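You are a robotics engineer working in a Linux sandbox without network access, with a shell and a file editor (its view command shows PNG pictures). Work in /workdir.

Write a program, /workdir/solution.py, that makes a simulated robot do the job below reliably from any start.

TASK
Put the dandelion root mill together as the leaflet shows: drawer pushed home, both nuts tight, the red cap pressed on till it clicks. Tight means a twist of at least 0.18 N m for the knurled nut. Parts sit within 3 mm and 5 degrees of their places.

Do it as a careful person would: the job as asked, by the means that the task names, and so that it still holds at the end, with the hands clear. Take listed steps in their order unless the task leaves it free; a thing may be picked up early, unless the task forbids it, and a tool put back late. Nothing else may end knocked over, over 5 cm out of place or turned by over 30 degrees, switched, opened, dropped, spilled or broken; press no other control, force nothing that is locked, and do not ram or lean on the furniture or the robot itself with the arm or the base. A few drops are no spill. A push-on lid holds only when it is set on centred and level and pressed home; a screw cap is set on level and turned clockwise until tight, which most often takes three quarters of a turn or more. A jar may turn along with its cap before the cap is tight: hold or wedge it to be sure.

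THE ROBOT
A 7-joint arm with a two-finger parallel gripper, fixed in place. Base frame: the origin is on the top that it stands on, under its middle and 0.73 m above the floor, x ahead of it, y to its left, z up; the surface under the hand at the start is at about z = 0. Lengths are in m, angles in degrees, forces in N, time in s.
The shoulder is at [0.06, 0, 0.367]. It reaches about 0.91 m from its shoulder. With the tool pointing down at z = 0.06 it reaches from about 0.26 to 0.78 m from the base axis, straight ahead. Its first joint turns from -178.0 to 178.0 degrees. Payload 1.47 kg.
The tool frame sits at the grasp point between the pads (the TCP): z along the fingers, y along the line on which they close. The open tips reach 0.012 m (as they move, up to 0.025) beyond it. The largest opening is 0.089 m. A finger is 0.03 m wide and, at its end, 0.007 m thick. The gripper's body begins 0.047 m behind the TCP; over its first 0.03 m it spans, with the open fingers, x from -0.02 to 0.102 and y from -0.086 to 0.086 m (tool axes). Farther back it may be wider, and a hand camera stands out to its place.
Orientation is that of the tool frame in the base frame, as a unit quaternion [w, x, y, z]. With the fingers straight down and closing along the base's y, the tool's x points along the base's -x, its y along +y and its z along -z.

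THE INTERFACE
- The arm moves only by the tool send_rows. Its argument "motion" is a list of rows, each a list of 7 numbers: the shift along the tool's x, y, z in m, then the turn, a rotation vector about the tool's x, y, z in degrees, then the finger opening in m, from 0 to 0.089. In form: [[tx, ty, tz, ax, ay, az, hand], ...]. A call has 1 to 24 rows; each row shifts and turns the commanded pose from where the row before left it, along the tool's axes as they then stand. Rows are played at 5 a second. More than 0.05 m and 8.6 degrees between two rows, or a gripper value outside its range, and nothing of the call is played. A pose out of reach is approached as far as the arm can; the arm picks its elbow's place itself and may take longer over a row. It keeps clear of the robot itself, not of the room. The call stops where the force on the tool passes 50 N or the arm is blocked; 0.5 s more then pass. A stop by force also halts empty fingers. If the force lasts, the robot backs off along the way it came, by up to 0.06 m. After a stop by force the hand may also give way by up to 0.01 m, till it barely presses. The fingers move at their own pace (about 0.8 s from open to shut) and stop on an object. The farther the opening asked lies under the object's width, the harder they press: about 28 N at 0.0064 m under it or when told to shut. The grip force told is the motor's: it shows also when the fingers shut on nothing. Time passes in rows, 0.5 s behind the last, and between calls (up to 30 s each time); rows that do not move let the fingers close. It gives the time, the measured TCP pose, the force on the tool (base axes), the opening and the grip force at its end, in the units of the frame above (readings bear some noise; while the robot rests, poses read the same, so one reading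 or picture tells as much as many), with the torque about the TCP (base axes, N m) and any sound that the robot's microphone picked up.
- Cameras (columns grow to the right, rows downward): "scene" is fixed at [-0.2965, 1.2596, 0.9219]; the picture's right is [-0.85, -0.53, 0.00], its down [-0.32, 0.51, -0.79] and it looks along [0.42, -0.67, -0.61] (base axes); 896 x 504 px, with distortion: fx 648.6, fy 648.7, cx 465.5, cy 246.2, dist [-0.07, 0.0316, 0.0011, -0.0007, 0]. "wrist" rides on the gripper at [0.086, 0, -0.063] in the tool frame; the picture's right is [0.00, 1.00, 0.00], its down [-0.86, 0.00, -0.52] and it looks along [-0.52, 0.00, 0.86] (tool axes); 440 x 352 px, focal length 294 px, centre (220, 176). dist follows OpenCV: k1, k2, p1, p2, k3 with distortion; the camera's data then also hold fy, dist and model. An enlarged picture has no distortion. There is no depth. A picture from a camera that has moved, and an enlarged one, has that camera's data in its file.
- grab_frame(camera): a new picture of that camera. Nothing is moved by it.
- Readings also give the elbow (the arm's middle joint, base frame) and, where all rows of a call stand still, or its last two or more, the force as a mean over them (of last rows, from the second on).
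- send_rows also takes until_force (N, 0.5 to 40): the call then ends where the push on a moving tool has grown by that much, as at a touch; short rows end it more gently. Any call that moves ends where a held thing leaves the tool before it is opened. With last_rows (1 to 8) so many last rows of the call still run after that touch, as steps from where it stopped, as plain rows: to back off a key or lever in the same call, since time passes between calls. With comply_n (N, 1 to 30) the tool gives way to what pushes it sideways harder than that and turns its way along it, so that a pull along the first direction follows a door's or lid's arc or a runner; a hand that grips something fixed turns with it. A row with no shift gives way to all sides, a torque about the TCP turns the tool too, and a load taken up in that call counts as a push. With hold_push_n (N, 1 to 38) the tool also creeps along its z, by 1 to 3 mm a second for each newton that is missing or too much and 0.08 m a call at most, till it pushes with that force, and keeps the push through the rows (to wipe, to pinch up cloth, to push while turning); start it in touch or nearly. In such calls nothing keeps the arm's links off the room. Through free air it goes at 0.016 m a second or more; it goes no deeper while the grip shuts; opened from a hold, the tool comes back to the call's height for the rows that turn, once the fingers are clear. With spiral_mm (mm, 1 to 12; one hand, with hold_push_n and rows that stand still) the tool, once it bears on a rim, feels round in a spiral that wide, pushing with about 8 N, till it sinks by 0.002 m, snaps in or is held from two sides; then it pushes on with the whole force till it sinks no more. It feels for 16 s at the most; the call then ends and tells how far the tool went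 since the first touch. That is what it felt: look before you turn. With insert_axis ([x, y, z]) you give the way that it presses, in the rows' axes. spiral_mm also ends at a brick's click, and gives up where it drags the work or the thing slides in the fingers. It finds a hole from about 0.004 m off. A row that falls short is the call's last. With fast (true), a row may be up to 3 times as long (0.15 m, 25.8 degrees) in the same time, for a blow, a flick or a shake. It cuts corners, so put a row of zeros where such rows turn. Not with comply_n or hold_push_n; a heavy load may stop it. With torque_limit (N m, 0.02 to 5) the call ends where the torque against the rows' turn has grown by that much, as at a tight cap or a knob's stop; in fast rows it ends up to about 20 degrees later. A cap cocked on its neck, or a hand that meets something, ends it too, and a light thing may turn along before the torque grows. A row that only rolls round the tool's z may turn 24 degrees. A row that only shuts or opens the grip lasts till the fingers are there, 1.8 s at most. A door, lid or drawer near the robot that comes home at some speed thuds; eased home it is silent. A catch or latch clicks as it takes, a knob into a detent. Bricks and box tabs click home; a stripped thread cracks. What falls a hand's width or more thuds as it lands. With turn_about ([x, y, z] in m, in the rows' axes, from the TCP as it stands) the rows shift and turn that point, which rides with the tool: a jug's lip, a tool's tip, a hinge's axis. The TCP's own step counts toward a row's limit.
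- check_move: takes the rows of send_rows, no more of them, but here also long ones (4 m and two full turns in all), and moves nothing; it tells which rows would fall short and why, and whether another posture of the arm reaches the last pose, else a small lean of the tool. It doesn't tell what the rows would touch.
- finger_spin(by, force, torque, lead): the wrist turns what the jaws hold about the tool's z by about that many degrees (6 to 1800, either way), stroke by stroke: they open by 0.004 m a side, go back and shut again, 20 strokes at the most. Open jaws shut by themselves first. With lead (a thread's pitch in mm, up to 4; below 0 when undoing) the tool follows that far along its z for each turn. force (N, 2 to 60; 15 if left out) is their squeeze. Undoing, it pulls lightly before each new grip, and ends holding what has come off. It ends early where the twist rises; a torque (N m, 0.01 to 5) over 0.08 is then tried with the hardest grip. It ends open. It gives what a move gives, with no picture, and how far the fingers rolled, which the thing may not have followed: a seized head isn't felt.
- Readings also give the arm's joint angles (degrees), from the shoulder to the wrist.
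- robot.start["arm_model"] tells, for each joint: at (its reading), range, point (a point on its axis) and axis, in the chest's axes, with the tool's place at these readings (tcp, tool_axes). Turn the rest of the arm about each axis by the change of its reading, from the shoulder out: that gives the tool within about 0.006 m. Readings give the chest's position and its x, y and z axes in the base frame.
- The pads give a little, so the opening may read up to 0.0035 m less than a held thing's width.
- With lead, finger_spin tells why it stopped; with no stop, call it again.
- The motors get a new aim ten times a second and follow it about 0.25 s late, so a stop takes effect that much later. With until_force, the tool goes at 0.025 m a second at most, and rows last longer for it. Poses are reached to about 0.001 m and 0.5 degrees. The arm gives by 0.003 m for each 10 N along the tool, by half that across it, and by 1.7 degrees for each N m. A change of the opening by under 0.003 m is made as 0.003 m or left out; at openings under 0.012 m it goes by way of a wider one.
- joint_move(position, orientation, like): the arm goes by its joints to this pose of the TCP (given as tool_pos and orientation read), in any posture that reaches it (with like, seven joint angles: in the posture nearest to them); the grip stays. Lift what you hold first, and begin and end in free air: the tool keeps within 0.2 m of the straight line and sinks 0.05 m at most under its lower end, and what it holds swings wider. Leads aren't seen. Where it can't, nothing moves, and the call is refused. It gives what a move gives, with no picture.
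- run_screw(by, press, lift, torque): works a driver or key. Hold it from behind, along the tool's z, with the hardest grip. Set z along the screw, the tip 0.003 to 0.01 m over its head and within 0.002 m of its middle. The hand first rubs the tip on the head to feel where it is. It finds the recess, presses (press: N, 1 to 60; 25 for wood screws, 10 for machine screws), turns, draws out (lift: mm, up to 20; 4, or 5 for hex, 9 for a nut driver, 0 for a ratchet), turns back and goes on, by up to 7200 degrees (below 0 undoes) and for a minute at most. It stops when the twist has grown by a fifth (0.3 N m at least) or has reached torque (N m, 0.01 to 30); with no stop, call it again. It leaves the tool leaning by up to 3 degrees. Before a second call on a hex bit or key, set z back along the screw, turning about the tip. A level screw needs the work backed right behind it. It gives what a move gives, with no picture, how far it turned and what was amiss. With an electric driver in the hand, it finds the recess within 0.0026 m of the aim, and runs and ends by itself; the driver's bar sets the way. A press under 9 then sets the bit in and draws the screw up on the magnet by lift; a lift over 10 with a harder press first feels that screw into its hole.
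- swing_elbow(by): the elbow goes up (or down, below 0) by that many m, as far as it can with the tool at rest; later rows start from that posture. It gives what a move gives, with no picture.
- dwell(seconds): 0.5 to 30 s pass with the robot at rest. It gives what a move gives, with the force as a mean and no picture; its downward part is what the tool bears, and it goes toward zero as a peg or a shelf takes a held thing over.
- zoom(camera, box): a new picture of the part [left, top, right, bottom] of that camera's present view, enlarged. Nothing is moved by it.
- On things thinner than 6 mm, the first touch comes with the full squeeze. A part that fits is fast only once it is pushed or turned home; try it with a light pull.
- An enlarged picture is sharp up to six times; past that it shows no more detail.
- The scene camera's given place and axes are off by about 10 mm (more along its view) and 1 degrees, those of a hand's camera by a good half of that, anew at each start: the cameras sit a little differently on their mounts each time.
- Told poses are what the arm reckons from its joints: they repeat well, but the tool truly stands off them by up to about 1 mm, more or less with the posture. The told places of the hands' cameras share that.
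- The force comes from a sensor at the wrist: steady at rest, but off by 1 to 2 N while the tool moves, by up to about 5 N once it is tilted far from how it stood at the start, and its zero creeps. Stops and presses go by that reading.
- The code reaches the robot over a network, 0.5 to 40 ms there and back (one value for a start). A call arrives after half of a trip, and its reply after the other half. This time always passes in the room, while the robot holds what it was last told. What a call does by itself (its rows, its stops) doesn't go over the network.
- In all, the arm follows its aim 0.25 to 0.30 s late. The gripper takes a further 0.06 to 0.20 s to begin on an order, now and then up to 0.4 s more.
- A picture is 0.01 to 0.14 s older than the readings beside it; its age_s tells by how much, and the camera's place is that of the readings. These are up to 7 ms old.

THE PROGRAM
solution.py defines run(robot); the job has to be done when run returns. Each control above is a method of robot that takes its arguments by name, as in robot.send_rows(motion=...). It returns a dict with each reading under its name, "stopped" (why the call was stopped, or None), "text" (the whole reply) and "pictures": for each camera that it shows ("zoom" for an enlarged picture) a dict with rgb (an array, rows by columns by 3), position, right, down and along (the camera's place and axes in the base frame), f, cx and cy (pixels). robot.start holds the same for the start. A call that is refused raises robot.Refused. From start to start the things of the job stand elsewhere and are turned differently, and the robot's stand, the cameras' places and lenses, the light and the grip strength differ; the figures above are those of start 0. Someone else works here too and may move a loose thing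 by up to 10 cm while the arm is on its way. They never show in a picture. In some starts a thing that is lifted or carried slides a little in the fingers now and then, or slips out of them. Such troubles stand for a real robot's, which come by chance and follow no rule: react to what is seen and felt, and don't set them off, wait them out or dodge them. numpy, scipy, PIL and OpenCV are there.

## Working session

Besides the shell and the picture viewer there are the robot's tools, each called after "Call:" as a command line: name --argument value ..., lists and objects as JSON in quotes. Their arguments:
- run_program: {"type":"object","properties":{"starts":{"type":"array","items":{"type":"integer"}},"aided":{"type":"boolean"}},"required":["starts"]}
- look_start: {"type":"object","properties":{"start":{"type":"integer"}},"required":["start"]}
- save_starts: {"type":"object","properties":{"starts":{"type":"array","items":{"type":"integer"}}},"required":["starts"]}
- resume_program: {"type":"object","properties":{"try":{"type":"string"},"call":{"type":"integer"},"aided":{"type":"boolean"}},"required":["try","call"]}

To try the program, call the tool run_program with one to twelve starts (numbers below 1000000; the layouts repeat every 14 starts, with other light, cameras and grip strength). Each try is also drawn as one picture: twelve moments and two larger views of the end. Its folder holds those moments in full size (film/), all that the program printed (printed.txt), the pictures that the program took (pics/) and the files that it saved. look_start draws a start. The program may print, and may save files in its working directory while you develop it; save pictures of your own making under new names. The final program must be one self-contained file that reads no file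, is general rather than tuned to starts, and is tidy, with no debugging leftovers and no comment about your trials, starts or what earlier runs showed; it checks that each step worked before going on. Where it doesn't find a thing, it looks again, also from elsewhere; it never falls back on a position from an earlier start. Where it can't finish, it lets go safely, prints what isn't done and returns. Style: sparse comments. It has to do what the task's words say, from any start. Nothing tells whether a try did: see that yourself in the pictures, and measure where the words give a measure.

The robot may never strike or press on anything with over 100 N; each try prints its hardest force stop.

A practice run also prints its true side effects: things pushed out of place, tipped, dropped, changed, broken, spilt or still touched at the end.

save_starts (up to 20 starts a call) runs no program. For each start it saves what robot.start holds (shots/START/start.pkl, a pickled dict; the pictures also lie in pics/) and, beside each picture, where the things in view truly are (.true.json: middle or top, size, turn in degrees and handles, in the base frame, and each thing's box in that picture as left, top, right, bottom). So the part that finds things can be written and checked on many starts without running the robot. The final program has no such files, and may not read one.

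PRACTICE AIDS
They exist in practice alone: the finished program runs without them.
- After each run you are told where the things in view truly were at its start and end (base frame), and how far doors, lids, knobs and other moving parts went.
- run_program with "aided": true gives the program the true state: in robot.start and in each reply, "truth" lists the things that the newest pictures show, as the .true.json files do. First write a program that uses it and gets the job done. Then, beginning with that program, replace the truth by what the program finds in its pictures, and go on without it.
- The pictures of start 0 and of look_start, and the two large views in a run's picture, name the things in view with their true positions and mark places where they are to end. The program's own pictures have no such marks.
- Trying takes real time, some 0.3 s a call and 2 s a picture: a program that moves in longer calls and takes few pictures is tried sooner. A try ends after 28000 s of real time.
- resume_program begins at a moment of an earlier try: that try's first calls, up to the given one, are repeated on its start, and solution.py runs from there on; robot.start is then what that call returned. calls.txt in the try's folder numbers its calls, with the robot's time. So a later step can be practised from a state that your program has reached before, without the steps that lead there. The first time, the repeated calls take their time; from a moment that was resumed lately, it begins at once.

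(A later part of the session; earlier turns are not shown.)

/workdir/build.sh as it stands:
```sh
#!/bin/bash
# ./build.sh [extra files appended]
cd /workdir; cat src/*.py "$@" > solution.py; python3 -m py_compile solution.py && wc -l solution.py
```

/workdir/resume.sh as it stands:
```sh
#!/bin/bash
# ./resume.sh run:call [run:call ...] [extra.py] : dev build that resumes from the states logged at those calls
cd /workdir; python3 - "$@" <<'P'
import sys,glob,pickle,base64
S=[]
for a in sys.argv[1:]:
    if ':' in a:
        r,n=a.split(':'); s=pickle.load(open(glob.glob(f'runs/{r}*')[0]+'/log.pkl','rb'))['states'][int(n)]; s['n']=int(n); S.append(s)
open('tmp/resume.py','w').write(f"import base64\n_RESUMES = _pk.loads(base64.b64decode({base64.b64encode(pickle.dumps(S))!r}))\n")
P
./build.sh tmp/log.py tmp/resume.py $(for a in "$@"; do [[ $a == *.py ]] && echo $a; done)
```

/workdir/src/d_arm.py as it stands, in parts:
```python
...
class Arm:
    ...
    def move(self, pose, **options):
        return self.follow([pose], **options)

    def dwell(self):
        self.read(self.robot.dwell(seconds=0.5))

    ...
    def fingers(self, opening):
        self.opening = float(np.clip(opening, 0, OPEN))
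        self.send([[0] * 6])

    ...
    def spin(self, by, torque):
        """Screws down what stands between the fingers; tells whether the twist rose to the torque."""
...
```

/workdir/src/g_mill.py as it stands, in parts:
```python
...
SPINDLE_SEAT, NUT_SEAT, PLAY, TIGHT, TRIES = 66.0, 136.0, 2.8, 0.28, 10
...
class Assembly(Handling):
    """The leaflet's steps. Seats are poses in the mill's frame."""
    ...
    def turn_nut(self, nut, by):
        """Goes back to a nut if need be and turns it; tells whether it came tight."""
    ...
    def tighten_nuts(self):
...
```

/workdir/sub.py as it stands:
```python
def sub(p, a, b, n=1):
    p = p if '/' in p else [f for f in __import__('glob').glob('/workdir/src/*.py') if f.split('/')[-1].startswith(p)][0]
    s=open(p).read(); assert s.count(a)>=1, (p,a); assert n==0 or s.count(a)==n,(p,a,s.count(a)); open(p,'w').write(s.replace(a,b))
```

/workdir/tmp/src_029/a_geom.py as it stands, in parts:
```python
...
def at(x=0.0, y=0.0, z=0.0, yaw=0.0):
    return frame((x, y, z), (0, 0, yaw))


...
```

Call:
resume_program --try "037_start61" --call 252 --aided true

```text
start 61: the program ran to its end; ended at 806 s after 54 calls; force stops 0; side effects: none; picture: runs/038_start61/film.png
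truly, at the start (base frame, m): grounds drawer middle [0.344, -0.14, 0.024], turned -20.0 degrees; ring burr middle [0.707, -0.331, 0.011], turned 6.0 degrees; burr spindle middle [0.73, -0.197, 0.073], turned -53.0 degrees; mill hopper middle [0.487, 0.059, 0.023], turned 35.0 degrees; bearing bridge middle [0.608, -0.325, 0.01], turned 33.0 degrees; spacer collar middle [0.336, 0.081, 0.008], turned 151.0 degrees; mill crank middle [0.534, -0.216, 0.017], turned -58.0 degrees; knurled nut middle [0.459, -0.091, 0.008], turned 116.0 degrees; knurled nut middle [0.488, -0.257, 0.008], turned 131.0 degrees; spindle cap middle [0.552, 0.156, 0.009], turned 58.0 degrees; lettuce sign middle [0.271, 0.236, 0.038], turned -45.0 degrees; flower sign middle [0.311, 0.276, 0.038], turned -45.0 degrees; root sign middle [0.229, 0.279, 0.038], turned -45.0 degrees; leaf sign middle [0.269, 0.318, 0.038], turned -45.0 degrees; sign holder middle [0.27, 0.277, 0.01], turned -45.0 degrees; lettuce heart middle [0.192, 0.15, 0.014], turned 39.0 degrees
truly, at the end (base frame, m): grounds drawer middle [0.582, -0.083, 0.034], turned -45.0 degrees; ring burr middle [0.596, -0.069, 0.085], turned 15.0 degrees; burr spindle middle [0.595, -0.069, 0.127], turned -45.0 degrees; mill hopper middle [0.596, -0.07, 0.105], turned 21.0 degrees; bearing bridge middle [0.595, -0.069, 0.138], turned -45.0 degrees; spacer collar middle [0.336, 0.081, 0.008], turned 151.0 degrees; mill crank middle [0.534, -0.216, 0.017], turned -58.0 degrees; knurled nut middle [0.629, -0.102, 0.143], turned -145.0 degrees; knurled nut middle [0.562, -0.036, 0.144], turned -95.0 degrees; spindle cap middle [0.552, 0.156, 0.009], turned 58.0 degrees; spindle holder middle [0.728, -0.197, 0.01], turned -53.0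 degrees; mill leaflet middle [0.89, -0.078, 0.133], turned -41.0 degrees
[{'name': 'knurled nut', 'centre': [0.629, -0.102, 0.147], 'size': [0.026, 0.026, 0.015], 'yaw': -121.0, 'tilt': 0, 'foot_top_z': [0.14, 0.155]}, {'name': 'knurled nut', 'centre': [0.562, -0.036, 0.144], 'size': [0.026, 0.026, 0.015], 'yaw': -95.0, 'tilt': 0, 'foot_top_z': [0.136, 0.151]}]
spin False ['chest axes: [[1.0, 0.0, 0.0], [0.0, 1.0, 0.0], [0.0, 0.0, 1.0]]', 'fingers rolled: 900.0', 'strokes: 6'] [69.0, -95.0]
spin True ['fingers rolled: 560.0', 'strokes: 5', 'stopped: the twist at the wrist rose to the torque asked for'] [-135.0, -95.0]
[{'name': 'knurled nut', 'centre': [0.629, -0.102, 0.143], 'size': [0.026, 0.026, 0.015], 'yaw': -135.0, 'tilt': 0, 'foot_top_z': [0.136, 0.151]}, {'name': 'knurled nut', 'centre': [0.562, -0.036, 0.144], 'size': [0.026, 0.026, 0.015], 'yaw': -95.0, 'tilt': 0, 'foot_top_z': [0.136, 0.151]}]
probe (25.6, 22.5) 0.01 0.19 0.16 0.07 0.09 0.06 -0.01 0.14 0.22 0.19 0.15 0.09 [-137.0, -95.0]
probe (25.2, 23.2) 0.02 0.04 0.19 0.08 0.08 [-138.0, -95.0]
spin 0.22 True ['fingers rolled: 1.0'] [-139.0, -95.0]
spin 0.24 True ['fingers rolled: 144.0'] [-141.0, -95.0]
spin 0.26 False [] [-144.0, -95.0]
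probe (25.2, 23.0) -0.01 0.04 0.12 0.1 0.02 [-145.0, -95.0]
The mill is put together.
```

```bash
cd /workdir && cat > tmp/twist.py <<'EOF'


def _yaw(A):
    out = A.robot.grab_frame(camera='wrist'); t = out.get('truth') or []; t = t['things'] if isinstance(t, dict) else t
    return [int(x['yaw']) for x in t if 'nut' in x['name']][0]
def _probe(A, steps=10, by=4):
    arm = A.arm; arm.dwell(); z = arm.torque[2]; arm.fingers(0); arm.dwell(); seq = []
    for k in range(steps):
        arm.move(arm.aim @ at(yaw=by)); seq.append(f"{_yaw(A)}:{arm.torque[2] - z:.2f}")
    arm.fingers(38); arm.move(arm.aim @ at(yaw=-by * steps), turn=20)
    print('probe', *seq, _yaw(A))
def _exp(A):
    arm = A.arm
    arm.spin(900, 0.2); arm.spin(480, 0.2); print(_yaw(A), arm.joints[6])
    arm.move(arm.aim @ at(yaw=-40), turn=20)
    _probe(A, 22, 4); _probe(A, 12, 4)
    for tq in (0.28, 0.26, 0.24, 0.22):
        t = arm.spin(900, tq); print('spin', tq, t, [l for l in arm.text.splitlines() if 'rolled' in l], _yaw(A))
        if t: break
    _probe(A, 10, 3); _probe(A, 10, -3)
_i2 = Assembly.__init__
def _i3(self, robot):
    _i2(self, robot); self.todo = [('exp', lambda: _exp(self))]
Assembly.__init__ = _i3
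EOF
./resume.sh 037_start61:252 tmp/twist.py
```

```text
1982 solution.py
```

Call:
resume_program --try "037_start61" --call 252 --aided true

```text
start 61: the program ran to its end; ended at 887 s after 148 calls; force stops 0; side effects: none; picture: runs/039_start61/film.png
truly, at the start (base frame, m): grounds drawer middle [0.344, -0.14, 0.024], turned -20.0 degrees; ring burr middle [0.707, -0.331, 0.011], turned 6.0 degrees; burr spindle middle [0.73, -0.197, 0.073], turned -53.0 degrees; mill hopper middle [0.487, 0.059, 0.023], turned 35.0 degrees; bearing bridge middle [0.608, -0.325, 0.01], turned 33.0 degrees; spacer collar middle [0.336, 0.081, 0.008], turned 151.0 degrees; mill crank middle [0.534, -0.216, 0.017], turned -58.0 degrees; knurled nut middle [0.459, -0.091, 0.008], turned 116.0 degrees; knurled nut middle [0.488, -0.257, 0.008], turned 131.0 degrees; spindle cap middle [0.552, 0.156, 0.009], turned 58.0 degrees; lettuce sign middle [0.271, 0.236, 0.038], turned -45.0 degrees; flower sign middle [0.311, 0.276, 0.038], turned -45.0 degrees; root sign middle [0.229, 0.279, 0.038], turned -45.0 degrees; leaf sign middle [0.269, 0.318, 0.038], turned -45.0 degrees; sign holder middle [0.27, 0.277, 0.01], turned -45.0 degrees; lettuce heart middle [0.192, 0.15, 0.014], turned 39.0 degrees
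truly, at the end (base frame, m): grounds drawer middle [0.582, -0.083, 0.034], turned -45.0 degrees; ring burr middle [0.596, -0.069, 0.085], turned 15.0 degrees; burr spindle middle [0.595, -0.069, 0.127], turned -45.0 degrees; mill hopper middle [0.596, -0.07, 0.105], turned 21.0 degrees; bearing bridge middle [0.595, -0.069, 0.138], turned -45.0 degrees; spacer collar middle [0.336, 0.081, 0.008], turned 151.0 degrees; mill crank middle [0.534, -0.216, 0.017], turned -58.0 degrees; knurled nut middle [0.629, -0.102, 0.143], turned -146.0 degrees; knurled nut middle [0.562, -0.036, 0.144], turned -95.0 degrees; spindle cap middle [0.552, 0.156, 0.009], turned 58.0 degrees; spindle holder middle [0.728, -0.197, 0.01], turned -53.0 degrees; mill leaflet middle [0.89, -0.078, 0.133], turned -41.0 degrees
-51 50.6
probe -54:0.02 -58:0.02 -62:0.00 -66:0.02 -70:0.00 -74:0.03 -78:0.00 -82:0.02 -85:-0.01 -90:0.03 -93:0.03 -97:-0.01 -101:0.01 -104:0.00 -108:0.01 -112:0.03 -113:-0.03 -115:0.04 -118:0.08 -121:0.09 -124:0.11 -127:0.15 -127
probe -131:0.18 -133:0.22 -134:0.18 -134:0.15 -134:0.08 -134:0.07 -134:0.03 -134:0.09 -134:0.19 -135:0.20 -135:0.18 -135:0.13 -135
spin 0.28 False [] -143
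spin 0.26 False [] -147
spin 0.24 True ['fingers rolled: 1.0'] -147
probe -147:0.18 -147:0.17 -147:0.12 -147:0.11 -147:0.05 -147:0.04 -147:-0.01 -147:0.05 -147:0.16 -147:0.25 -147
probe -147:-0.08 -147:-0.17 -147:-0.28 -146:-0.19 -146:-0.18 -146:-0.12 -146:-0.12 -146:-0.07 -146:-0.06 -146:-0.04 -146
The mill is put together.
```

```bash
cd /workdir && python3 - <<'EOF'
from sub import sub
sub('g', "SPINDLE_SEAT, NUT_SEAT, PLAY, TIGHT, TRIES = 66.0, 136.0, 2.8, 0.28, 10", "SPINDLE_SEAT, NUT_SEAT, PLAY, TIGHT, TRIES = 66.0, 136.0, 2.8, 0.26, 10")
sub('g', "    def turn_nut(self, nut, by):", "    def turn_nut(self, nut, by, twist=TIGHT):")
sub('g', "        tight = arm.spin(by, TIGHT)", "        tight = arm.spin(by, twist)")
sub('g', """    def tighten_nuts(self):
        for nut in (self.nuts[1], self.nuts[0], self.nuts[1]):
            if not any(self.turn_nut(nut, 900) for _ in range(5)):
""", """    def tighten_nuts(self):
        \"\"\"Tightens the nuts in turn. Weak fingers slip sooner, so less is asked then, but always more than 0.18 N m.\"\"\"
        for nut in (self.nuts[1], self.nuts[0], self.nuts[1]):
            if not any(self.turn_nut(nut, 900, twist) for twist in (TIGHT, TIGHT, TIGHT, 0.23, 0.21)):
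""")
EOF
./build.sh tmp/log.py; rm -rf runs/03[4-9]_*/pics
```

```text
1957 solution.py
```

Call:
run_program --starts '[70,71,72,73,74,75,76,77,78,79,80,81]'

```text
start 70: the program ran to its end; ended at 1097 s after 473 calls; force stops 0; side effects: none; picture: runs/040_start70/film.png
truly, at the start (base frame, m): grounds drawer middle [0.231, 0.592, 0.024], turned 56.0 degrees; ring burr middle [0.293, 0.183, 0.011], turned 175.0 degrees; burr spindle middle [0.494, 0.381, 0.073], turned -105.0 degrees; mill hopper middle [0.486, 0.571, 0.023], turned -77.0 degrees; bearing bridge middle [0.397, 0.141, 0.01], turned -107.0 degrees; spacer collar middle [0.268, 0.701, 0.008], turned -103.0 degrees; mill crank middle [0.192, 0.334, 0.017], turned 146.0 degrees; knurled nut middle [0.203, 0.099, 0.008], turned -96.0 degrees; knurled nut middle [0.289, 0.113, 0.008], turned 96.0 degrees; spindle cap middle [0.357, 0.721, 0.009], turned 24.0 degrees
truly, at the end (base frame, m): grounds drawer middle [0.353, 0.43, 0.034], turned -90.0 degrees; ring burr middle [0.373, 0.43, 0.085], turned -150.0 degrees; burr spindle middle [0.373, 0.43, 0.127], turned -89.0 degrees; mill hopper middle [0.372, 0.43, 0.105], turned -72.0 degrees; bearing bridge middle [0.373, 0.43, 0.138], turned -90.0 degrees; spacer collar middle [0.373, 0.43, 0.156], turned -105.0 degrees; mill crank middle [0.373, 0.389, 0.178], turned -89.0 degrees; knurled nut middle [0.372, 0.477, 0.144], turned 2.0 degrees; knurled nut middle [0.372, 0.383, 0.143], turned 72.0 degrees; spindle cap middle [0.373, 0.429, 0.188], turned 14.0 degrees; spindle holder middle [0.493, 0.38, 0.01], turned -105.0 degrees; mill leaflet middle [0.55, 0.075, 0.133], turned -89.0 degrees
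the drawer in its slot: the drawer wasn't gripped
the ring burr: the arm didn't get where it was sent (stopped in row 5: the held thing left the tool; the commanded pose is now the measured one)
The mill is put together.

start 71: the program ran to its end; ended at 864 s after 343 calls; force stops 0; side effects: none; picture: runs/040_start71/film.png
truly, at the start (base frame, m): grounds drawer middle [0.369, 0.299, 0.024], turned -109.0 degrees; ring burr middle [0.697, -0.23, 0.011], turned 21.0 degrees; burr spindle middle [0.628, 0.07, 0.073], turned -40.0 degrees; mill hopper middle [0.337, 0.011, 0.023], turned -75.0 degrees; bearing bridge middle [0.711, -0.062, 0.01], turned -50.0 degrees; spacer collar middle [0.467, 0.17, 0.008], turned 42.0 degrees; mill crank middle [0.526, -0.263, 0.017], turned -32.0 degrees; knurled nut middle [0.38, -0.057, 0.008], turned -6.0 degrees; knurled nut middle [0.604, -0.358, 0.008], turned 124.0 degrees; spindle cap middle [0.423, -0.097, 0.009], turned 25.0 degrees
truly, at the end (base frame, m): grounds drawer middle [0.511, -0.012, 0.034], turned -45.0 degrees; ring burr middle [0.525, 0.001, 0.085], turned 15.0 degrees; burr spindle middle [0.525, 0.001, 0.127], turned -46.0 degrees; mill hopper middle [0.526, 0.001, 0.105], turned -80.0 degrees; bearing bridge middle [0.524, 0.002, 0.138], turned -45.0 degrees; spacer collar middle [0.525, 0.002, 0.156], turned 19.0 degrees; mill crank middle [0.552, -0.028, 0.178], turned -46.0 degrees; knurled nut middle [0.558, -0.032, 0.143], turned -66.0 degrees; knurled nut middle [0.491, 0.035, 0.144], turned -116.0 degrees; spindle cap middle [0.525, 0.001, 0.188], turned 46.0 degrees; spindle holder middle [0.628, 0.07, 0.01], turned -40.0 degrees; mill leaflet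 middle [0.891, -0.054, 0.133], turned -45.0 degrees
The mill is put together.

start 72: the program ran to its end; ended at 1078 s after 363 calls; force stops 0; side effects: none; picture: runs/040_start72/film.png
truly, at the start (base frame, m): grounds drawer middle [0.312, 0.133, 0.024], turned 157.0 degrees; ring burr middle [0.772, 0.16, 0.011], turned -78.0 degrees; burr spindle middle [0.538, 0.352, 0.073], turned 7.0 degrees; mill hopper middle [0.16, 0.406, 0.023], turned 25.0 degrees; bearing bridge middle [0.531, 0.239, 0.01], turned 28.0 degrees; spacer collar middle [0.008, 0.283, 0.008], turned -77.0 degrees; mill crank middle [0.654, 0.368, 0.017], turned 119.0 degrees; knurled nut middle [0.692, 0.239, 0.008], turned -32.0 degrees; knurled nut middle [0.466, 0.101, 0.008], turned -10.0 degrees; spindle cap middle [0.088, 0.31, 0.009], turned 91.0 degrees; spindle holder middle [0.538, 0.352, 0.01], turned 7.0 degrees
truly, at the end (base frame, m): grounds drawer middle [0.369, 0.353, 0.034], turned 0.0 degrees; ring burr middle [0.37, 0.371, 0.085], turned -60.0 degrees; burr spindle middle [0.37, 0.372, 0.127], turned 89.0 degrees; mill hopper middle [0.369, 0.371, 0.105], turned 0.0 degrees; bearing bridge middle [0.369, 0.372, 0.138], turned -1.0 degrees; spacer collar middle [0.37, 0.372, 0.156], turned -137.0 degrees; mill crank middle [0.41, 0.371, 0.179], turned -1.0 degrees; knurled nut middle [0.323, 0.372, 0.144], turned 29.0 degrees; knurled nut middle [0.417, 0.372, 0.143], turned -28.0 degrees; spindle cap middle [0.37, 0.371, 0.188], turned 53.0 degrees; spindle holder middle [0.538, 0.352, 0.01], turned 7.0 degrees; mill leaflet middle [0.686, 0.56, 0.133], turned 1.0 degrees
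The mill is put together.

start 73: the program ran to its end; ended at 889 s after 368 calls; force stops 0; side effects: none; picture: runs/040_start73/film.png
truly, at the start (base frame, m): grounds drawer middle [0.25, 0.336, 0.024], turned 127.0 degrees; ring burr middle [0.571, 0.224, 0.011], turned -25.0 degrees; burr spindle middle [0.598, 0.385, 0.073], turned 1.0 degrees; mill hopper middle [0.303, 0.204, 0.023], turned -88.0 degrees; bearing bridge middle [0.578, 0.119, 0.01], turned 152.0 degrees; spacer collar middle [0.217, 0.494, 0.008], turned 68.0 degrees; mill crank middle [0.317, 0.493, 0.017], turned 175.0 degrees; knurled nut middle [0.38, 0.205, 0.008], turned 122.0 degrees; knurled nut middle [0.481, 0.207, 0.008], turned 30.0 degrees; spindle cap middle [0.136, 0.363, 0.009], turned -124.0 degrees; flower sign middle [-0.025, 0.415, 0.038], turned 0.0 degrees; lettuce sign middle [-0.025, 0.359, 0.038], turned 0.0 degrees; leaf sign middle [-0.085, 0.415, 0.038], turned 0.0 degrees; root sign middle [-0.085, 0.359, 0.038], turned 0.0 degrees; sign holder middle [-0.055, 0.387, 0.01], turned 0.0 degrees
truly, at the end (base frame, m): grounds drawer middle [0.421, 0.353, 0.034], turned 0.0 degrees; ring burr middle [0.42, 0.372, 0.085], turned 0.0 degrees; burr spindle middle [0.42, 0.372, 0.127], turned 90.0 degrees; mill hopper middle [0.42, 0.372, 0.105], turned -85.0 degrees; bearing bridge middle [0.419, 0.372, 0.138], turned 180.0 degrees; spacer collar middle [0.42, 0.373, 0.156], turned 23.0 degrees; mill crank middle [0.46, 0.373, 0.179], turned 0.0 degrees; knurled nut middle [0.373, 0.372, 0.144], turned -167.0 degrees; knurled nut middle [0.467, 0.372, 0.143], turned 17.0 degrees; spindle cap middle [0.42, 0.373, 0.188], turned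 -155.0 degrees; spindle holder middle [0.598, 0.385, 0.01], turned 1.0 degrees; mill leaflet middle [0.757, 0.564, 0.133], turned 6.0 degrees
The mill is put together.

start 74: the program ran to its end; ended at 939 s after 386 calls; force stops 0; side effects: none; picture: runs/040_start74/film.png
truly, at the start (base frame, m): grounds drawer middle [0.354, 0.533, 0.024], turned 5.0 degrees; ring burr middle [0.637, 0.114, 0.011], turned 99.0 degrees; burr spindle middle [0.551, 0.416, 0.073], turned -5.0 degrees; mill hopper middle [0.225, 0.424, 0.023], turned 166.0 degrees; bearing bridge middle [0.54, 0.207, 0.01], turned -153.0 degrees; spacer collar middle [0.296, 0.159, 0.008], turned -76.0 degrees; mill crank middle [0.656, 0.358, 0.017], turned -55.0 degrees; knurled nut middle [0.444, 0.233, 0.008], turned 124.0 degrees; knurled nut middle [0.763, 0.244, 0.008], turned -100.0 degrees; spindle cap middle [0.422, 0.188, 0.009], turned -32.0 degrees; lettuce sign middle [-0.025, 0.359, 0.038], turned 0.0 degrees; flower sign middle [-0.025, 0.415, 0.038], turned 0.0 degrees; lettuce heart middle [-0.02, 0.242, 0.014], turned 84.0 degrees; root sign middle [-0.085, 0.359, 0.038], turned 0.0 degrees; leaf sign middle [-0.085, 0.415, 0.038], turned 0.0 degrees; sign holder middle [-0.055, 0.387, 0.01], turned 0.0 degrees
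truly, at the end (base frame, m): grounds drawer middle [0.42, 0.353, 0.034], turned 0.0 degrees; ring burr middle [0.42, 0.372, 0.085], turned 120.0 degrees; burr spindle middle [0.42, 0.372, 0.127], turned 0.0 degrees; mill hopper middle [0.42, 0.373, 0.105], turned 144.0 degrees; bearing bridge middle [0.419, 0.372, 0.138], turned 180.0 degrees; spacer collar middle [0.42, 0.372, 0.156], turned -64.0 degrees; mill crank middle [0.46, 0.372, 0.179], turned 0.0 degrees; knurled nut middle [0.467, 0.372, 0.143], turned 109.0 degrees; knurled nut middle [0.373, 0.372, 0.144], turned 35.0 degrees; spindle cap middle [0.42, 0.372, 0.188], turned -11.0 degrees; spindle holder middle [0.551, 0.416, 0.01], turned -5.0 degrees; mill leaflet middle [0.707, 0.58, 0.133], turned 5.0 degrees
the left nut: the nut wasn't gripped
The mill is put together.

start 75: the program ran to its end; ended at 854 s after 368 calls; force stops 0; side effects: none; picture: runs/040_start75/film.png
truly, at the start (base frame, m): grounds drawer middle [0.344, -0.14, 0.024], turned -20.0 degrees; ring burr middle [0.707, -0.331, 0.011], turned 6.0 degrees; burr spindle middle [0.73, -0.197, 0.073], turned -53.0 degrees; mill hopper middle [0.487, 0.059, 0.023], turned 35.0 degrees; bearing bridge middle [0.608, -0.325, 0.01], turned 33.0 degrees; spacer collar middle [0.336, 0.081, 0.008], turned 151.0 degrees; mill crank middle [0.534, -0.216, 0.017], turned -58.0 degrees; knurled nut middle [0.459, -0.091, 0.008], turned 116.0 degrees; knurled nut middle [0.488, -0.257, 0.008], turned 131.0 degrees; spindle cap middle [0.552, 0.156, 0.009], turned 58.0 degrees
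truly, at the end (base frame, m): grounds drawer middle [0.582, -0.083, 0.034], turned -45.0 degrees; ring burr middle [0.596, -0.069, 0.085], turned 15.0 degrees; burr spindle middle [0.595, -0.069, 0.127], turned -45.0 degrees; mill hopper middle [0.595, -0.07, 0.105], turned 11.0 degrees; bearing bridge middle [0.595, -0.068, 0.138], turned -45.0 degrees; spacer collar middle [0.596, -0.069, 0.156], turned 122.0 degrees; mill crank middle [0.624, -0.097, 0.179], turned -45.0 degrees; knurled nut middle [0.562, -0.036, 0.144], turned -51.0 degrees; knurled nut middle [0.629, -0.102, 0.143], turned 88.0 degrees; spindle cap middle [0.595, -0.069, 0.188], turned 22.0 degrees; spindle holder middle [0.729, -0.196, 0.01], turned -53.0 degrees; mill leaflet middle [0.89, -0.078, 0.133], turned -41.0 degrees
The mill is put together.

start 76: the program ran to its end; ended at 933 s after 398 calls; force stops 0; side effects: none; picture: runs/040_start76/film.png
truly, at the start (base frame, m): grounds drawer middle [0.246, -0.108, 0.024], turned 11.0 degrees; ring burr middle [0.177, -0.567, 0.011], turned -63.0 degrees; burr spindle middle [0.377, -0.531, 0.073], turned -108.0 degrees; mill hopper middle [0.192, -0.406, 0.023], turned -84.0 degrees; bearing bridge middle [0.369, -0.634, 0.01], turned 162.0 degrees; spacer collar middle [0.506, -0.272, 0.008], turned 11.0 degrees; mill crank middle [0.111, -0.696, 0.017], turned -175.0 degrees; knurled nut middle [0.46, -0.613, 0.008], turned 178.0 degrees; knurled nut middle [0.257, -0.607, 0.008], turned 51.0 degrees; spindle cap middle [0.343, -0.22, 0.009], turned 84.0 degrees; spindle holder middle [0.377, -0.531, 0.01], turned -108.0 degrees; mill leaflet middle [0.592, -0.638, 0.133], turned -92.0 degrees
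truly, at the end (base frame, m): grounds drawer middle [0.353, -0.371, 0.034], turned -90.0 degrees; ring burr middle [0.372, -0.37, 0.085], turned -30.0 degrees; burr spindle middle [0.371, -0.37, 0.127], turned -179.0 degrees; mill hopper middle [0.371, -0.371, 0.105], turned -54.0 degrees; bearing bridge middle [0.371, -0.37, 0.138], turned 89.0 degrees; spacer collar middle [0.372, -0.37, 0.156], turned 0.0 degrees; mill crank middle [0.372, -0.411, 0.178], turned -89.0 degrees; knurled nut middle [0.372, -0.323, 0.144], turned -109.0 degrees; knurled nut middle [0.372, -0.417, 0.143], turned -8.0 degrees; spindle cap middle [0.371, -0.371, 0.188], turned 58.0 degrees; spindle holder middle [0.377, -0.53, 0.01], turned -108.0 degrees; mill leaflet middle [0.592, -0.638, 0.133], turned -92.0 degrees
the ring burr: the arm didn't get where it was sent (stopped in row 5: the held thing left the tool; the commanded pose is now the measured one)
The mill is put together.

start 77: the program ran to its end; ended at 898 s after 364 calls; force stops 0; side effects: none; picture: runs/040_start77/film.png
truly, at the start (base frame, m): grounds drawer middle [0.062, 0.287, 0.024], turned -170.0 degrees; ring burr middle [0.349, 0.207, 0.011], turned 81.0 degrees; burr spindle middle [0.469, 0.366, 0.073], turned 0.0 degrees; mill hopper middle [0.149, 0.503, 0.023], turned -126.0 degrees; bearing bridge middle [0.456, 0.253, 0.01], turned -70.0 degrees; spacer collar middle [0.208, 0.276, 0.008], turned -87.0 degrees; mill crank middle [0.574, 0.273, 0.017], turned 108.0 degrees; knurled nut middle [0.342, 0.554, 0.008], turned -20.0 degrees; knurled nut middle [0.337, 0.138, 0.008], turned 110.0 degrees; spindle cap middle [0.271, 0.485, 0.009], turned 126.0 degrees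; spindle holder middle [0.469, 0.366, 0.01], turned 0.0 degrees
truly, at the end (base frame, m): grounds drawer middle [0.32, 0.353, 0.034], turned 0.0 degrees; ring burr middle [0.32, 0.372, 0.085], turned 60.0 degrees; burr spindle middle [0.32, 0.372, 0.127], turned 89.0 degrees; mill hopper middle [0.319, 0.371, 0.105], turned -146.0 degrees; bearing bridge middle [0.319, 0.372, 0.138], turned 180.0 degrees; spacer collar middle [0.319, 0.372, 0.156], turned -32.0 degrees; mill crank middle [0.36, 0.371, 0.179], turned -1.0 degrees; knurled nut middle [0.273, 0.372, 0.144], turned -126.0 degrees; knurled nut middle [0.367, 0.372, 0.144], turned 150.0 degrees; spindle cap middle [0.32, 0.372, 0.188], turned 118.0 degrees; spindle holder middle [0.469, 0.364, 0.01], turned 0.0 degrees; mill leaflet middle [0.61, 0.591, 0.133], turned 0.0 degrees
The mill is put together.

start 78: the program ran to its end; ended at 1235 s after 480 calls; force stops 0; side effects: none; picture: runs/040_start78/film.png
truly, at the start (base frame, m): grounds drawer middle [0.26, 0.197, 0.024], turned 49.0 degrees; ring burr middle [0.708, 0.286, 0.011], turned 110.0 degrees; burr spindle middle [0.592, 0.387, 0.073], turned -8.0 degrees; mill hopper middle [0.155, 0.322, 0.023], turned 87.0 degrees; bearing bridge middle [0.516, 0.122, 0.01], turned 40.0 degrees; spacer collar middle [0.2, 0.452, 0.008], turned 154.0 degrees; mill crank middle [0.733, 0.38, 0.017], turned -151.0 degrees; knurled nut middle [0.429, 0.177, 0.008], turned 67.0 degrees; knurled nut middle [0.645, 0.254, 0.008], turned 45.0 degrees; spindle cap middle [0.29, 0.41, 0.009], turned -101.0 degrees
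truly, at the end (base frame, m): grounds drawer middle [0.421, 0.353, 0.034], turned 0.0 degrees; ring burr middle [0.42, 0.372, 0.085], turned 180.0 degrees; burr spindle middle [0.42, 0.372, 0.127], turned 89.0 degrees; mill hopper middle [0.419, 0.371, 0.105], turned 66.0 degrees; bearing bridge middle [0.42, 0.373, 0.138], turned -1.0 degrees; mill crank middle [0.461, 0.373, 0.178], turned -1.0 degrees; knurled nut middle [0.467, 0.372, 0.143], turned 28.0 degrees; knurled nut middle [0.373, 0.372, 0.144], turned 109.0 degrees; spindle cap middle [0.421, 0.373, 0.188], turned -146.0 degrees; spindle holder middle [0.592, 0.386, 0.01], turned -8.0 degrees; mill leaflet middle [0.718, 0.572, 0.133], turned 4.0 degrees
the drawer in its slot: the arm didn't get where it was sent (stopped in row 7: the held thing left the tool; the commanded pose is now the measured one)
the ring burr: the ring burr wasn't gripped
the bridge: the arm didn't get where it was sent (stopped in row 4: the held thing left the tool; the commanded pose is now the measured one)
the bridge: the arm didn't get where it was sent (stopped in row 7: the held thing left the tool; the commanded pose is now the measured one)
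the left nut: the arm didn't get where it was sent (stopped in row 5: the held thing left the tool; the commanded pose is now the measured one)
the right nut: the arm didn't get where it was sent (stopped in row 6: the held thing left the tool; the commanded pose is now the measured one)
The mill is put together.

start 79: the program ran to its end; ended at 912 s after 374 calls; force stops 0; side effects: none; picture: runs/040_start79/film.png
truly, at the start (base frame, m): grounds drawer middle [0.226, 0.147, 0.024], turned -5.0 degrees; ring burr middle [0.44, 0.084, 0.011], turned -134.0 degrees; burr spindle middle [0.506, 0.32, 0.073], turned 14.0 degrees; mill hopper middle [0.207, 0.459, 0.023], turned 161.0 degrees; bearing bridge middle [0.616, 0.196, 0.01], turned 156.0 degrees; spacer collar middle [0.206, 0.278, 0.008], turned 143.0 degrees; mill crank middle [0.656, 0.393, 0.017], turned 9.0 degrees; knurled nut middle [0.507, 0.408, 0.008], turned -74.0 degrees; knurled nut middle [0.755, 0.27, 0.008], turned 158.0 degrees; spindle cap middle [0.054, 0.464, 0.009], turned -179.0 degrees
truly, at the end (base frame, m): grounds drawer middle [0.37, 0.303, 0.034], turned 0.0 degrees; ring burr middle [0.37, 0.322, 0.085], turned -120.0 degrees; burr spindle middle [0.37, 0.322, 0.127], turned 90.0 degrees; mill hopper middle [0.37, 0.322, 0.105], turned 136.0 degrees; bearing bridge middle [0.369, 0.322, 0.138], turned -180.0 degrees; spacer collar middle [0.37, 0.322, 0.156], turned 121.0 degrees; mill crank middle [0.41, 0.322, 0.179], turned 0.0 degrees; knurled nut middle [0.417, 0.322, 0.144], turned -73.0 degrees; knurled nut middle [0.323, 0.322, 0.144], turned -169.0 degrees; spindle cap middle [0.37, 0.322, 0.188], turned 131.0 degrees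; spindle holder middle [0.506, 0.32, 0.01], turned 14.0 degrees; mill leaflet middle [0.645, 0.544, 0.133], turned 1.0 degrees
The mill is put together.

start 80: the program ran to its end; ended at 1104 s after 507 calls; force stops 0; side effects: none; picture: runs/040_start80/film.png
truly, at the start (base frame, m): grounds drawer middle [0.227, 0.271, 0.024], turned 105.0 degrees; ring burr middle [0.491, 0.18, 0.011], turned 143.0 degrees; burr spindle middle [0.6, 0.393, 0.073], turned 16.0 degrees; mill hopper middle [0.24, 0.393, 0.023], turned 72.0 degrees; bearing bridge middle [0.713, 0.276, 0.01], turned -180.0 degrees; spacer collar middle [0.338, 0.207, 0.008], turned -161.0 degrees; mill crank middle [0.397, 0.525, 0.017], turned -123.0 degrees; knurled nut middle [0.565, 0.302, 0.008], turned 66.0 degrees; knurled nut middle [0.674, 0.109, 0.008], turned 155.0 degrees; spindle cap middle [0.397, 0.114, 0.009], turned -65.0 degrees; flower sign middle [-0.025, 0.415, 0.038], turned 0.0 degrees; lettuce sign middle [-0.025, 0.359, 0.038], turned 0.0 degrees; leaf sign middle [-0.085, 0.415, 0.038], turned 0.0 degrees; root sign middle [-0.085, 0.359, 0.038], turned 0.0 degrees; sign holder middle [-0.055, 0.387, 0.01], turned 0.0 degrees; lettuce heart middle [-0.02, 0.242, 0.014], turned 84.0 degrees
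truly, at the end (base frame, m): grounds drawer middle [0.42, 0.353, 0.034], turned 0.0 degrees; ring burr middle [0.42, 0.372, 0.085], turned 120.0 degrees; burr spindle middle [0.42, 0.372, 0.127], turned 90.0 degrees; mill hopper middle [0.42, 0.371, 0.105], turned 43.0 degrees; bearing bridge middle [0.419, 0.372, 0.138], turned 180.0 degrees; spacer collar middle [0.42, 0.372, 0.156], turned -154.0 degrees; mill crank middle [0.46, 0.372, 0.179], turned 0.0 degrees; knurled nut middle [0.373, 0.372, 0.144], turned 90.0 degrees; knurled nut middle [0.467, 0.372, 0.144], turned -88.0 degrees; spindle cap middle [0.42, 0.372, 0.188], turned -34.0 degrees; spindle holder middle [0.6, 0.392, 0.01], turned 16.0 degrees
the hopper: the arm didn't get where it was sent (stopped in row 4: the held thing left the tool; the commanded pose is now the measured one)
the bridge: the bridge wasn't gripped
the right nut: the arm didn't get where it was sent (stopped in row 4: the held thing left the tool; the commanded pose is now the measured one)
the right nut: the arm didn't get where it was sent (stopped in row 4: the held thing left the tool; the commanded pose is now the measured one)
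The mill is put together.

start 81: the program ran to its end; ended at 980 s after 445 calls; force stops 0; side effects: none; picture: runs/040_start81/film.png
truly, at the start (base frame, m): grounds drawer middle [0.149, 0.271, 0.024], turned 37.0 degrees; ring burr middle [0.493, 0.284, 0.011], turned -93.0 degrees; burr spindle middle [0.511, 0.366, 0.073], turned 13.0 degrees; mill hopper middle [0.212, 0.429, 0.023], turned -81.0 degrees; bearing bridge middle [0.437, 0.178, 0.01], turned -31.0 degrees; spacer collar middle [0.323, 0.248, 0.008], turned -126.0 degrees; mill crank middle [0.542, 0.063, 0.017], turned 74.0 degrees; knurled nut middle [0.719, 0.202, 0.008], turned 76.0 degrees; knurled nut middle [0.707, 0.334, 0.008], turned -82.0 degrees; spindle cap middle [0.348, 0.157, 0.009], turned 35.0 degrees
truly, at the end (base frame, m): grounds drawer middle [0.371, 0.353, 0.034], turned 0.0 degrees; ring burr middle [0.37, 0.372, 0.085], turned 0.0 degrees; burr spindle middle [0.37, 0.372, 0.127], turned 90.0 degrees; mill hopper middle [0.37, 0.371, 0.105], turned -92.0 degrees; bearing bridge middle [0.37, 0.373, 0.138], turned 0.0 degrees; spacer collar middle [0.37, 0.373, 0.156], turned -9.0 degrees; mill crank middle [0.411, 0.373, 0.178], turned 0.0 degrees; knurled nut middle [0.323, 0.372, 0.144], turned 60.0 degrees; knurled nut middle [0.417, 0.372, 0.143], turned -121.0 degrees; spindle cap middle [0.371, 0.373, 0.188], turned 147.0 degrees; spindle holder middle [0.511, 0.365, 0.01], turned 13.0 degrees; mill leaflet middle [0.654, 0.598, 0.133], turned 0.0 degrees
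the cap: the cap wasn't gripped
The mill is put together.
```

```bash
cd /workdir && grep -c "wasn't gripped" runs/03[12]_*/log.txt | grep -v ":0"; for s in 70 74 78 80 81; do echo "--- $s"; grep -v elbow runs/040_start$s/log.txt | grep -B3 -A5 "wasn't gripped" | grep -v "recover\|==" | cut -c1-150; done; for s in 42 46 52 53; do echo "--- $s"; grep -h -B2 -A2 "inspect False\|inspect True.*\[-\?[0-9][0-9]\+[. ]" runs/03[12]_start$s/log.txt | cut -c1-120 | head -8; done
```

```text
runs/031_start42/log.txt:1
runs/031_start45/log.txt:1
runs/032_start46/log.txt:1
runs/032_start52/log.txt:1
runs/032_start53/log.txt:1
--- 70
54 found
58 inspect True pic 58 share 0.75 [-1.3 1.3 -2.1] [0 0 0.1] 
64 TROUBLE the drawer wasn't gripped
69 inspect False pic 69 share 0.14 [0 0 0] [0 0 0] 
69 find
99 found ('drawer', 0, '[-219.7 -170.3 -0.2] yaw 144.7 lean 0.0')
--- 74
191 hold True pic 191 share 0.92 [-4.9 0.7 29.1] turn [0.2 0.5 0.5] gap 25.6 q [-0.2 -0.8]
193 send_r10 until=3 m=[208.3 -190.1 29.4] F=[-0.3 -0.6 0.3] Tz=0.02 g=25.6 F!
200 inspect True pic 200 share 0.94 [0.4 0.5 -0.2] [0 0 0] 
206 TROUBLE the nut wasn't gripped
211 inspect False pic 211 share 0.08 [0 0 0] [0 0 0] 
211 find
219 found ('nut', 0, '[230.2 -96.9 0.6] yaw 18.4 lean 0.0')
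--- 78
108 inspect True pic 108 share 0.95 [0 0.2 -0.2] [0 0 -0.5] 
111 send_r12 until=5 m=[288.2 -85.9 43.6] F=[-1. -0.3 1.5] Tz=-0.01 g=53.6 F!
112 TROUBLE the ring burr wasn't gripped
117 inspect False pic 117 share 0.15 [0 0 0] [0 0 0] 
117 find
124 found ('ring burr', 0, '[284.5 -138.8 1.6] yaw 49.8 lean 0.0')
--- 80
238 seen pic 238 share 0.93 [0.6 -0.9 82.9] yaw -29.9 lean 0.1
242 inspect True pic 242 share 0.93 [-0.4 0.2 -0.5] [0 0 0] 
248 TROUBLE the bridge wasn't gripped
253 inspect True pic 253 share 0.86 [-57.6 44.7 -0.5] [0 0 1.8] 
257 inspect True pic 257 share 0.92 [0.2 0.2 0.4] [0 0 -0.1] 
261 grip [-0.4 0 27.5] gap 21.8 q [-12.1 20.2]
--- 81
383 seen pic 383 share 0.82 [0.9 1.5 167.] yaw -0.1 lean 2.8
387 inspect True pic 387 share 0.99 [1.3 -0.3 -0.6] [0 0 0] 
393 TROUBLE the cap wasn't gripped
398 inspect False pic 398 share 0.07 [0 0 0] [0 0 0] 
398 find
405 found ('cap', 0, '[9. -266. 0.9] yaw 9.9 lean 0.0')
--- 42
142 recover
143 == the hopper (t=265 real=451)
147 inspect False pic 147 share 0.08 [0 0 0] [0 0 0] 
147 find
155 found ('hopper', 0, '[-72.7 113.2 0.7] yaw 100.6 lean 0.0')
--- 46
97 recover
98 == the ring burr (t=179 real=396)
102 inspect False pic 102 share 0.11 [0 0 0] [0 0 0] 
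102 find
110 found ('ring burr', 0, '[291.6 -287.1 0.4] yaw 39.6 lean 0.0')
--- 52
97 recover
98 == the ring burr (t=179 real=437)
102 inspect False pic 102 share 0.15 [0 0 0] [0 0 0] 
102 find
109 found ('ring burr', 0, '[27.7 -125.5 0.2] yaw 22.1 lean 0.0')
--- 53
62 recover
63 == the drawer in its slot (t=117 real=355)
67 inspect False pic 67 share 0.07 [0 0 0] [0 0 0] 
67 find
74 found ('drawer', 0, '[-293.1 -127.4 -0.1] yaw 31.8 lean 0.0')
```

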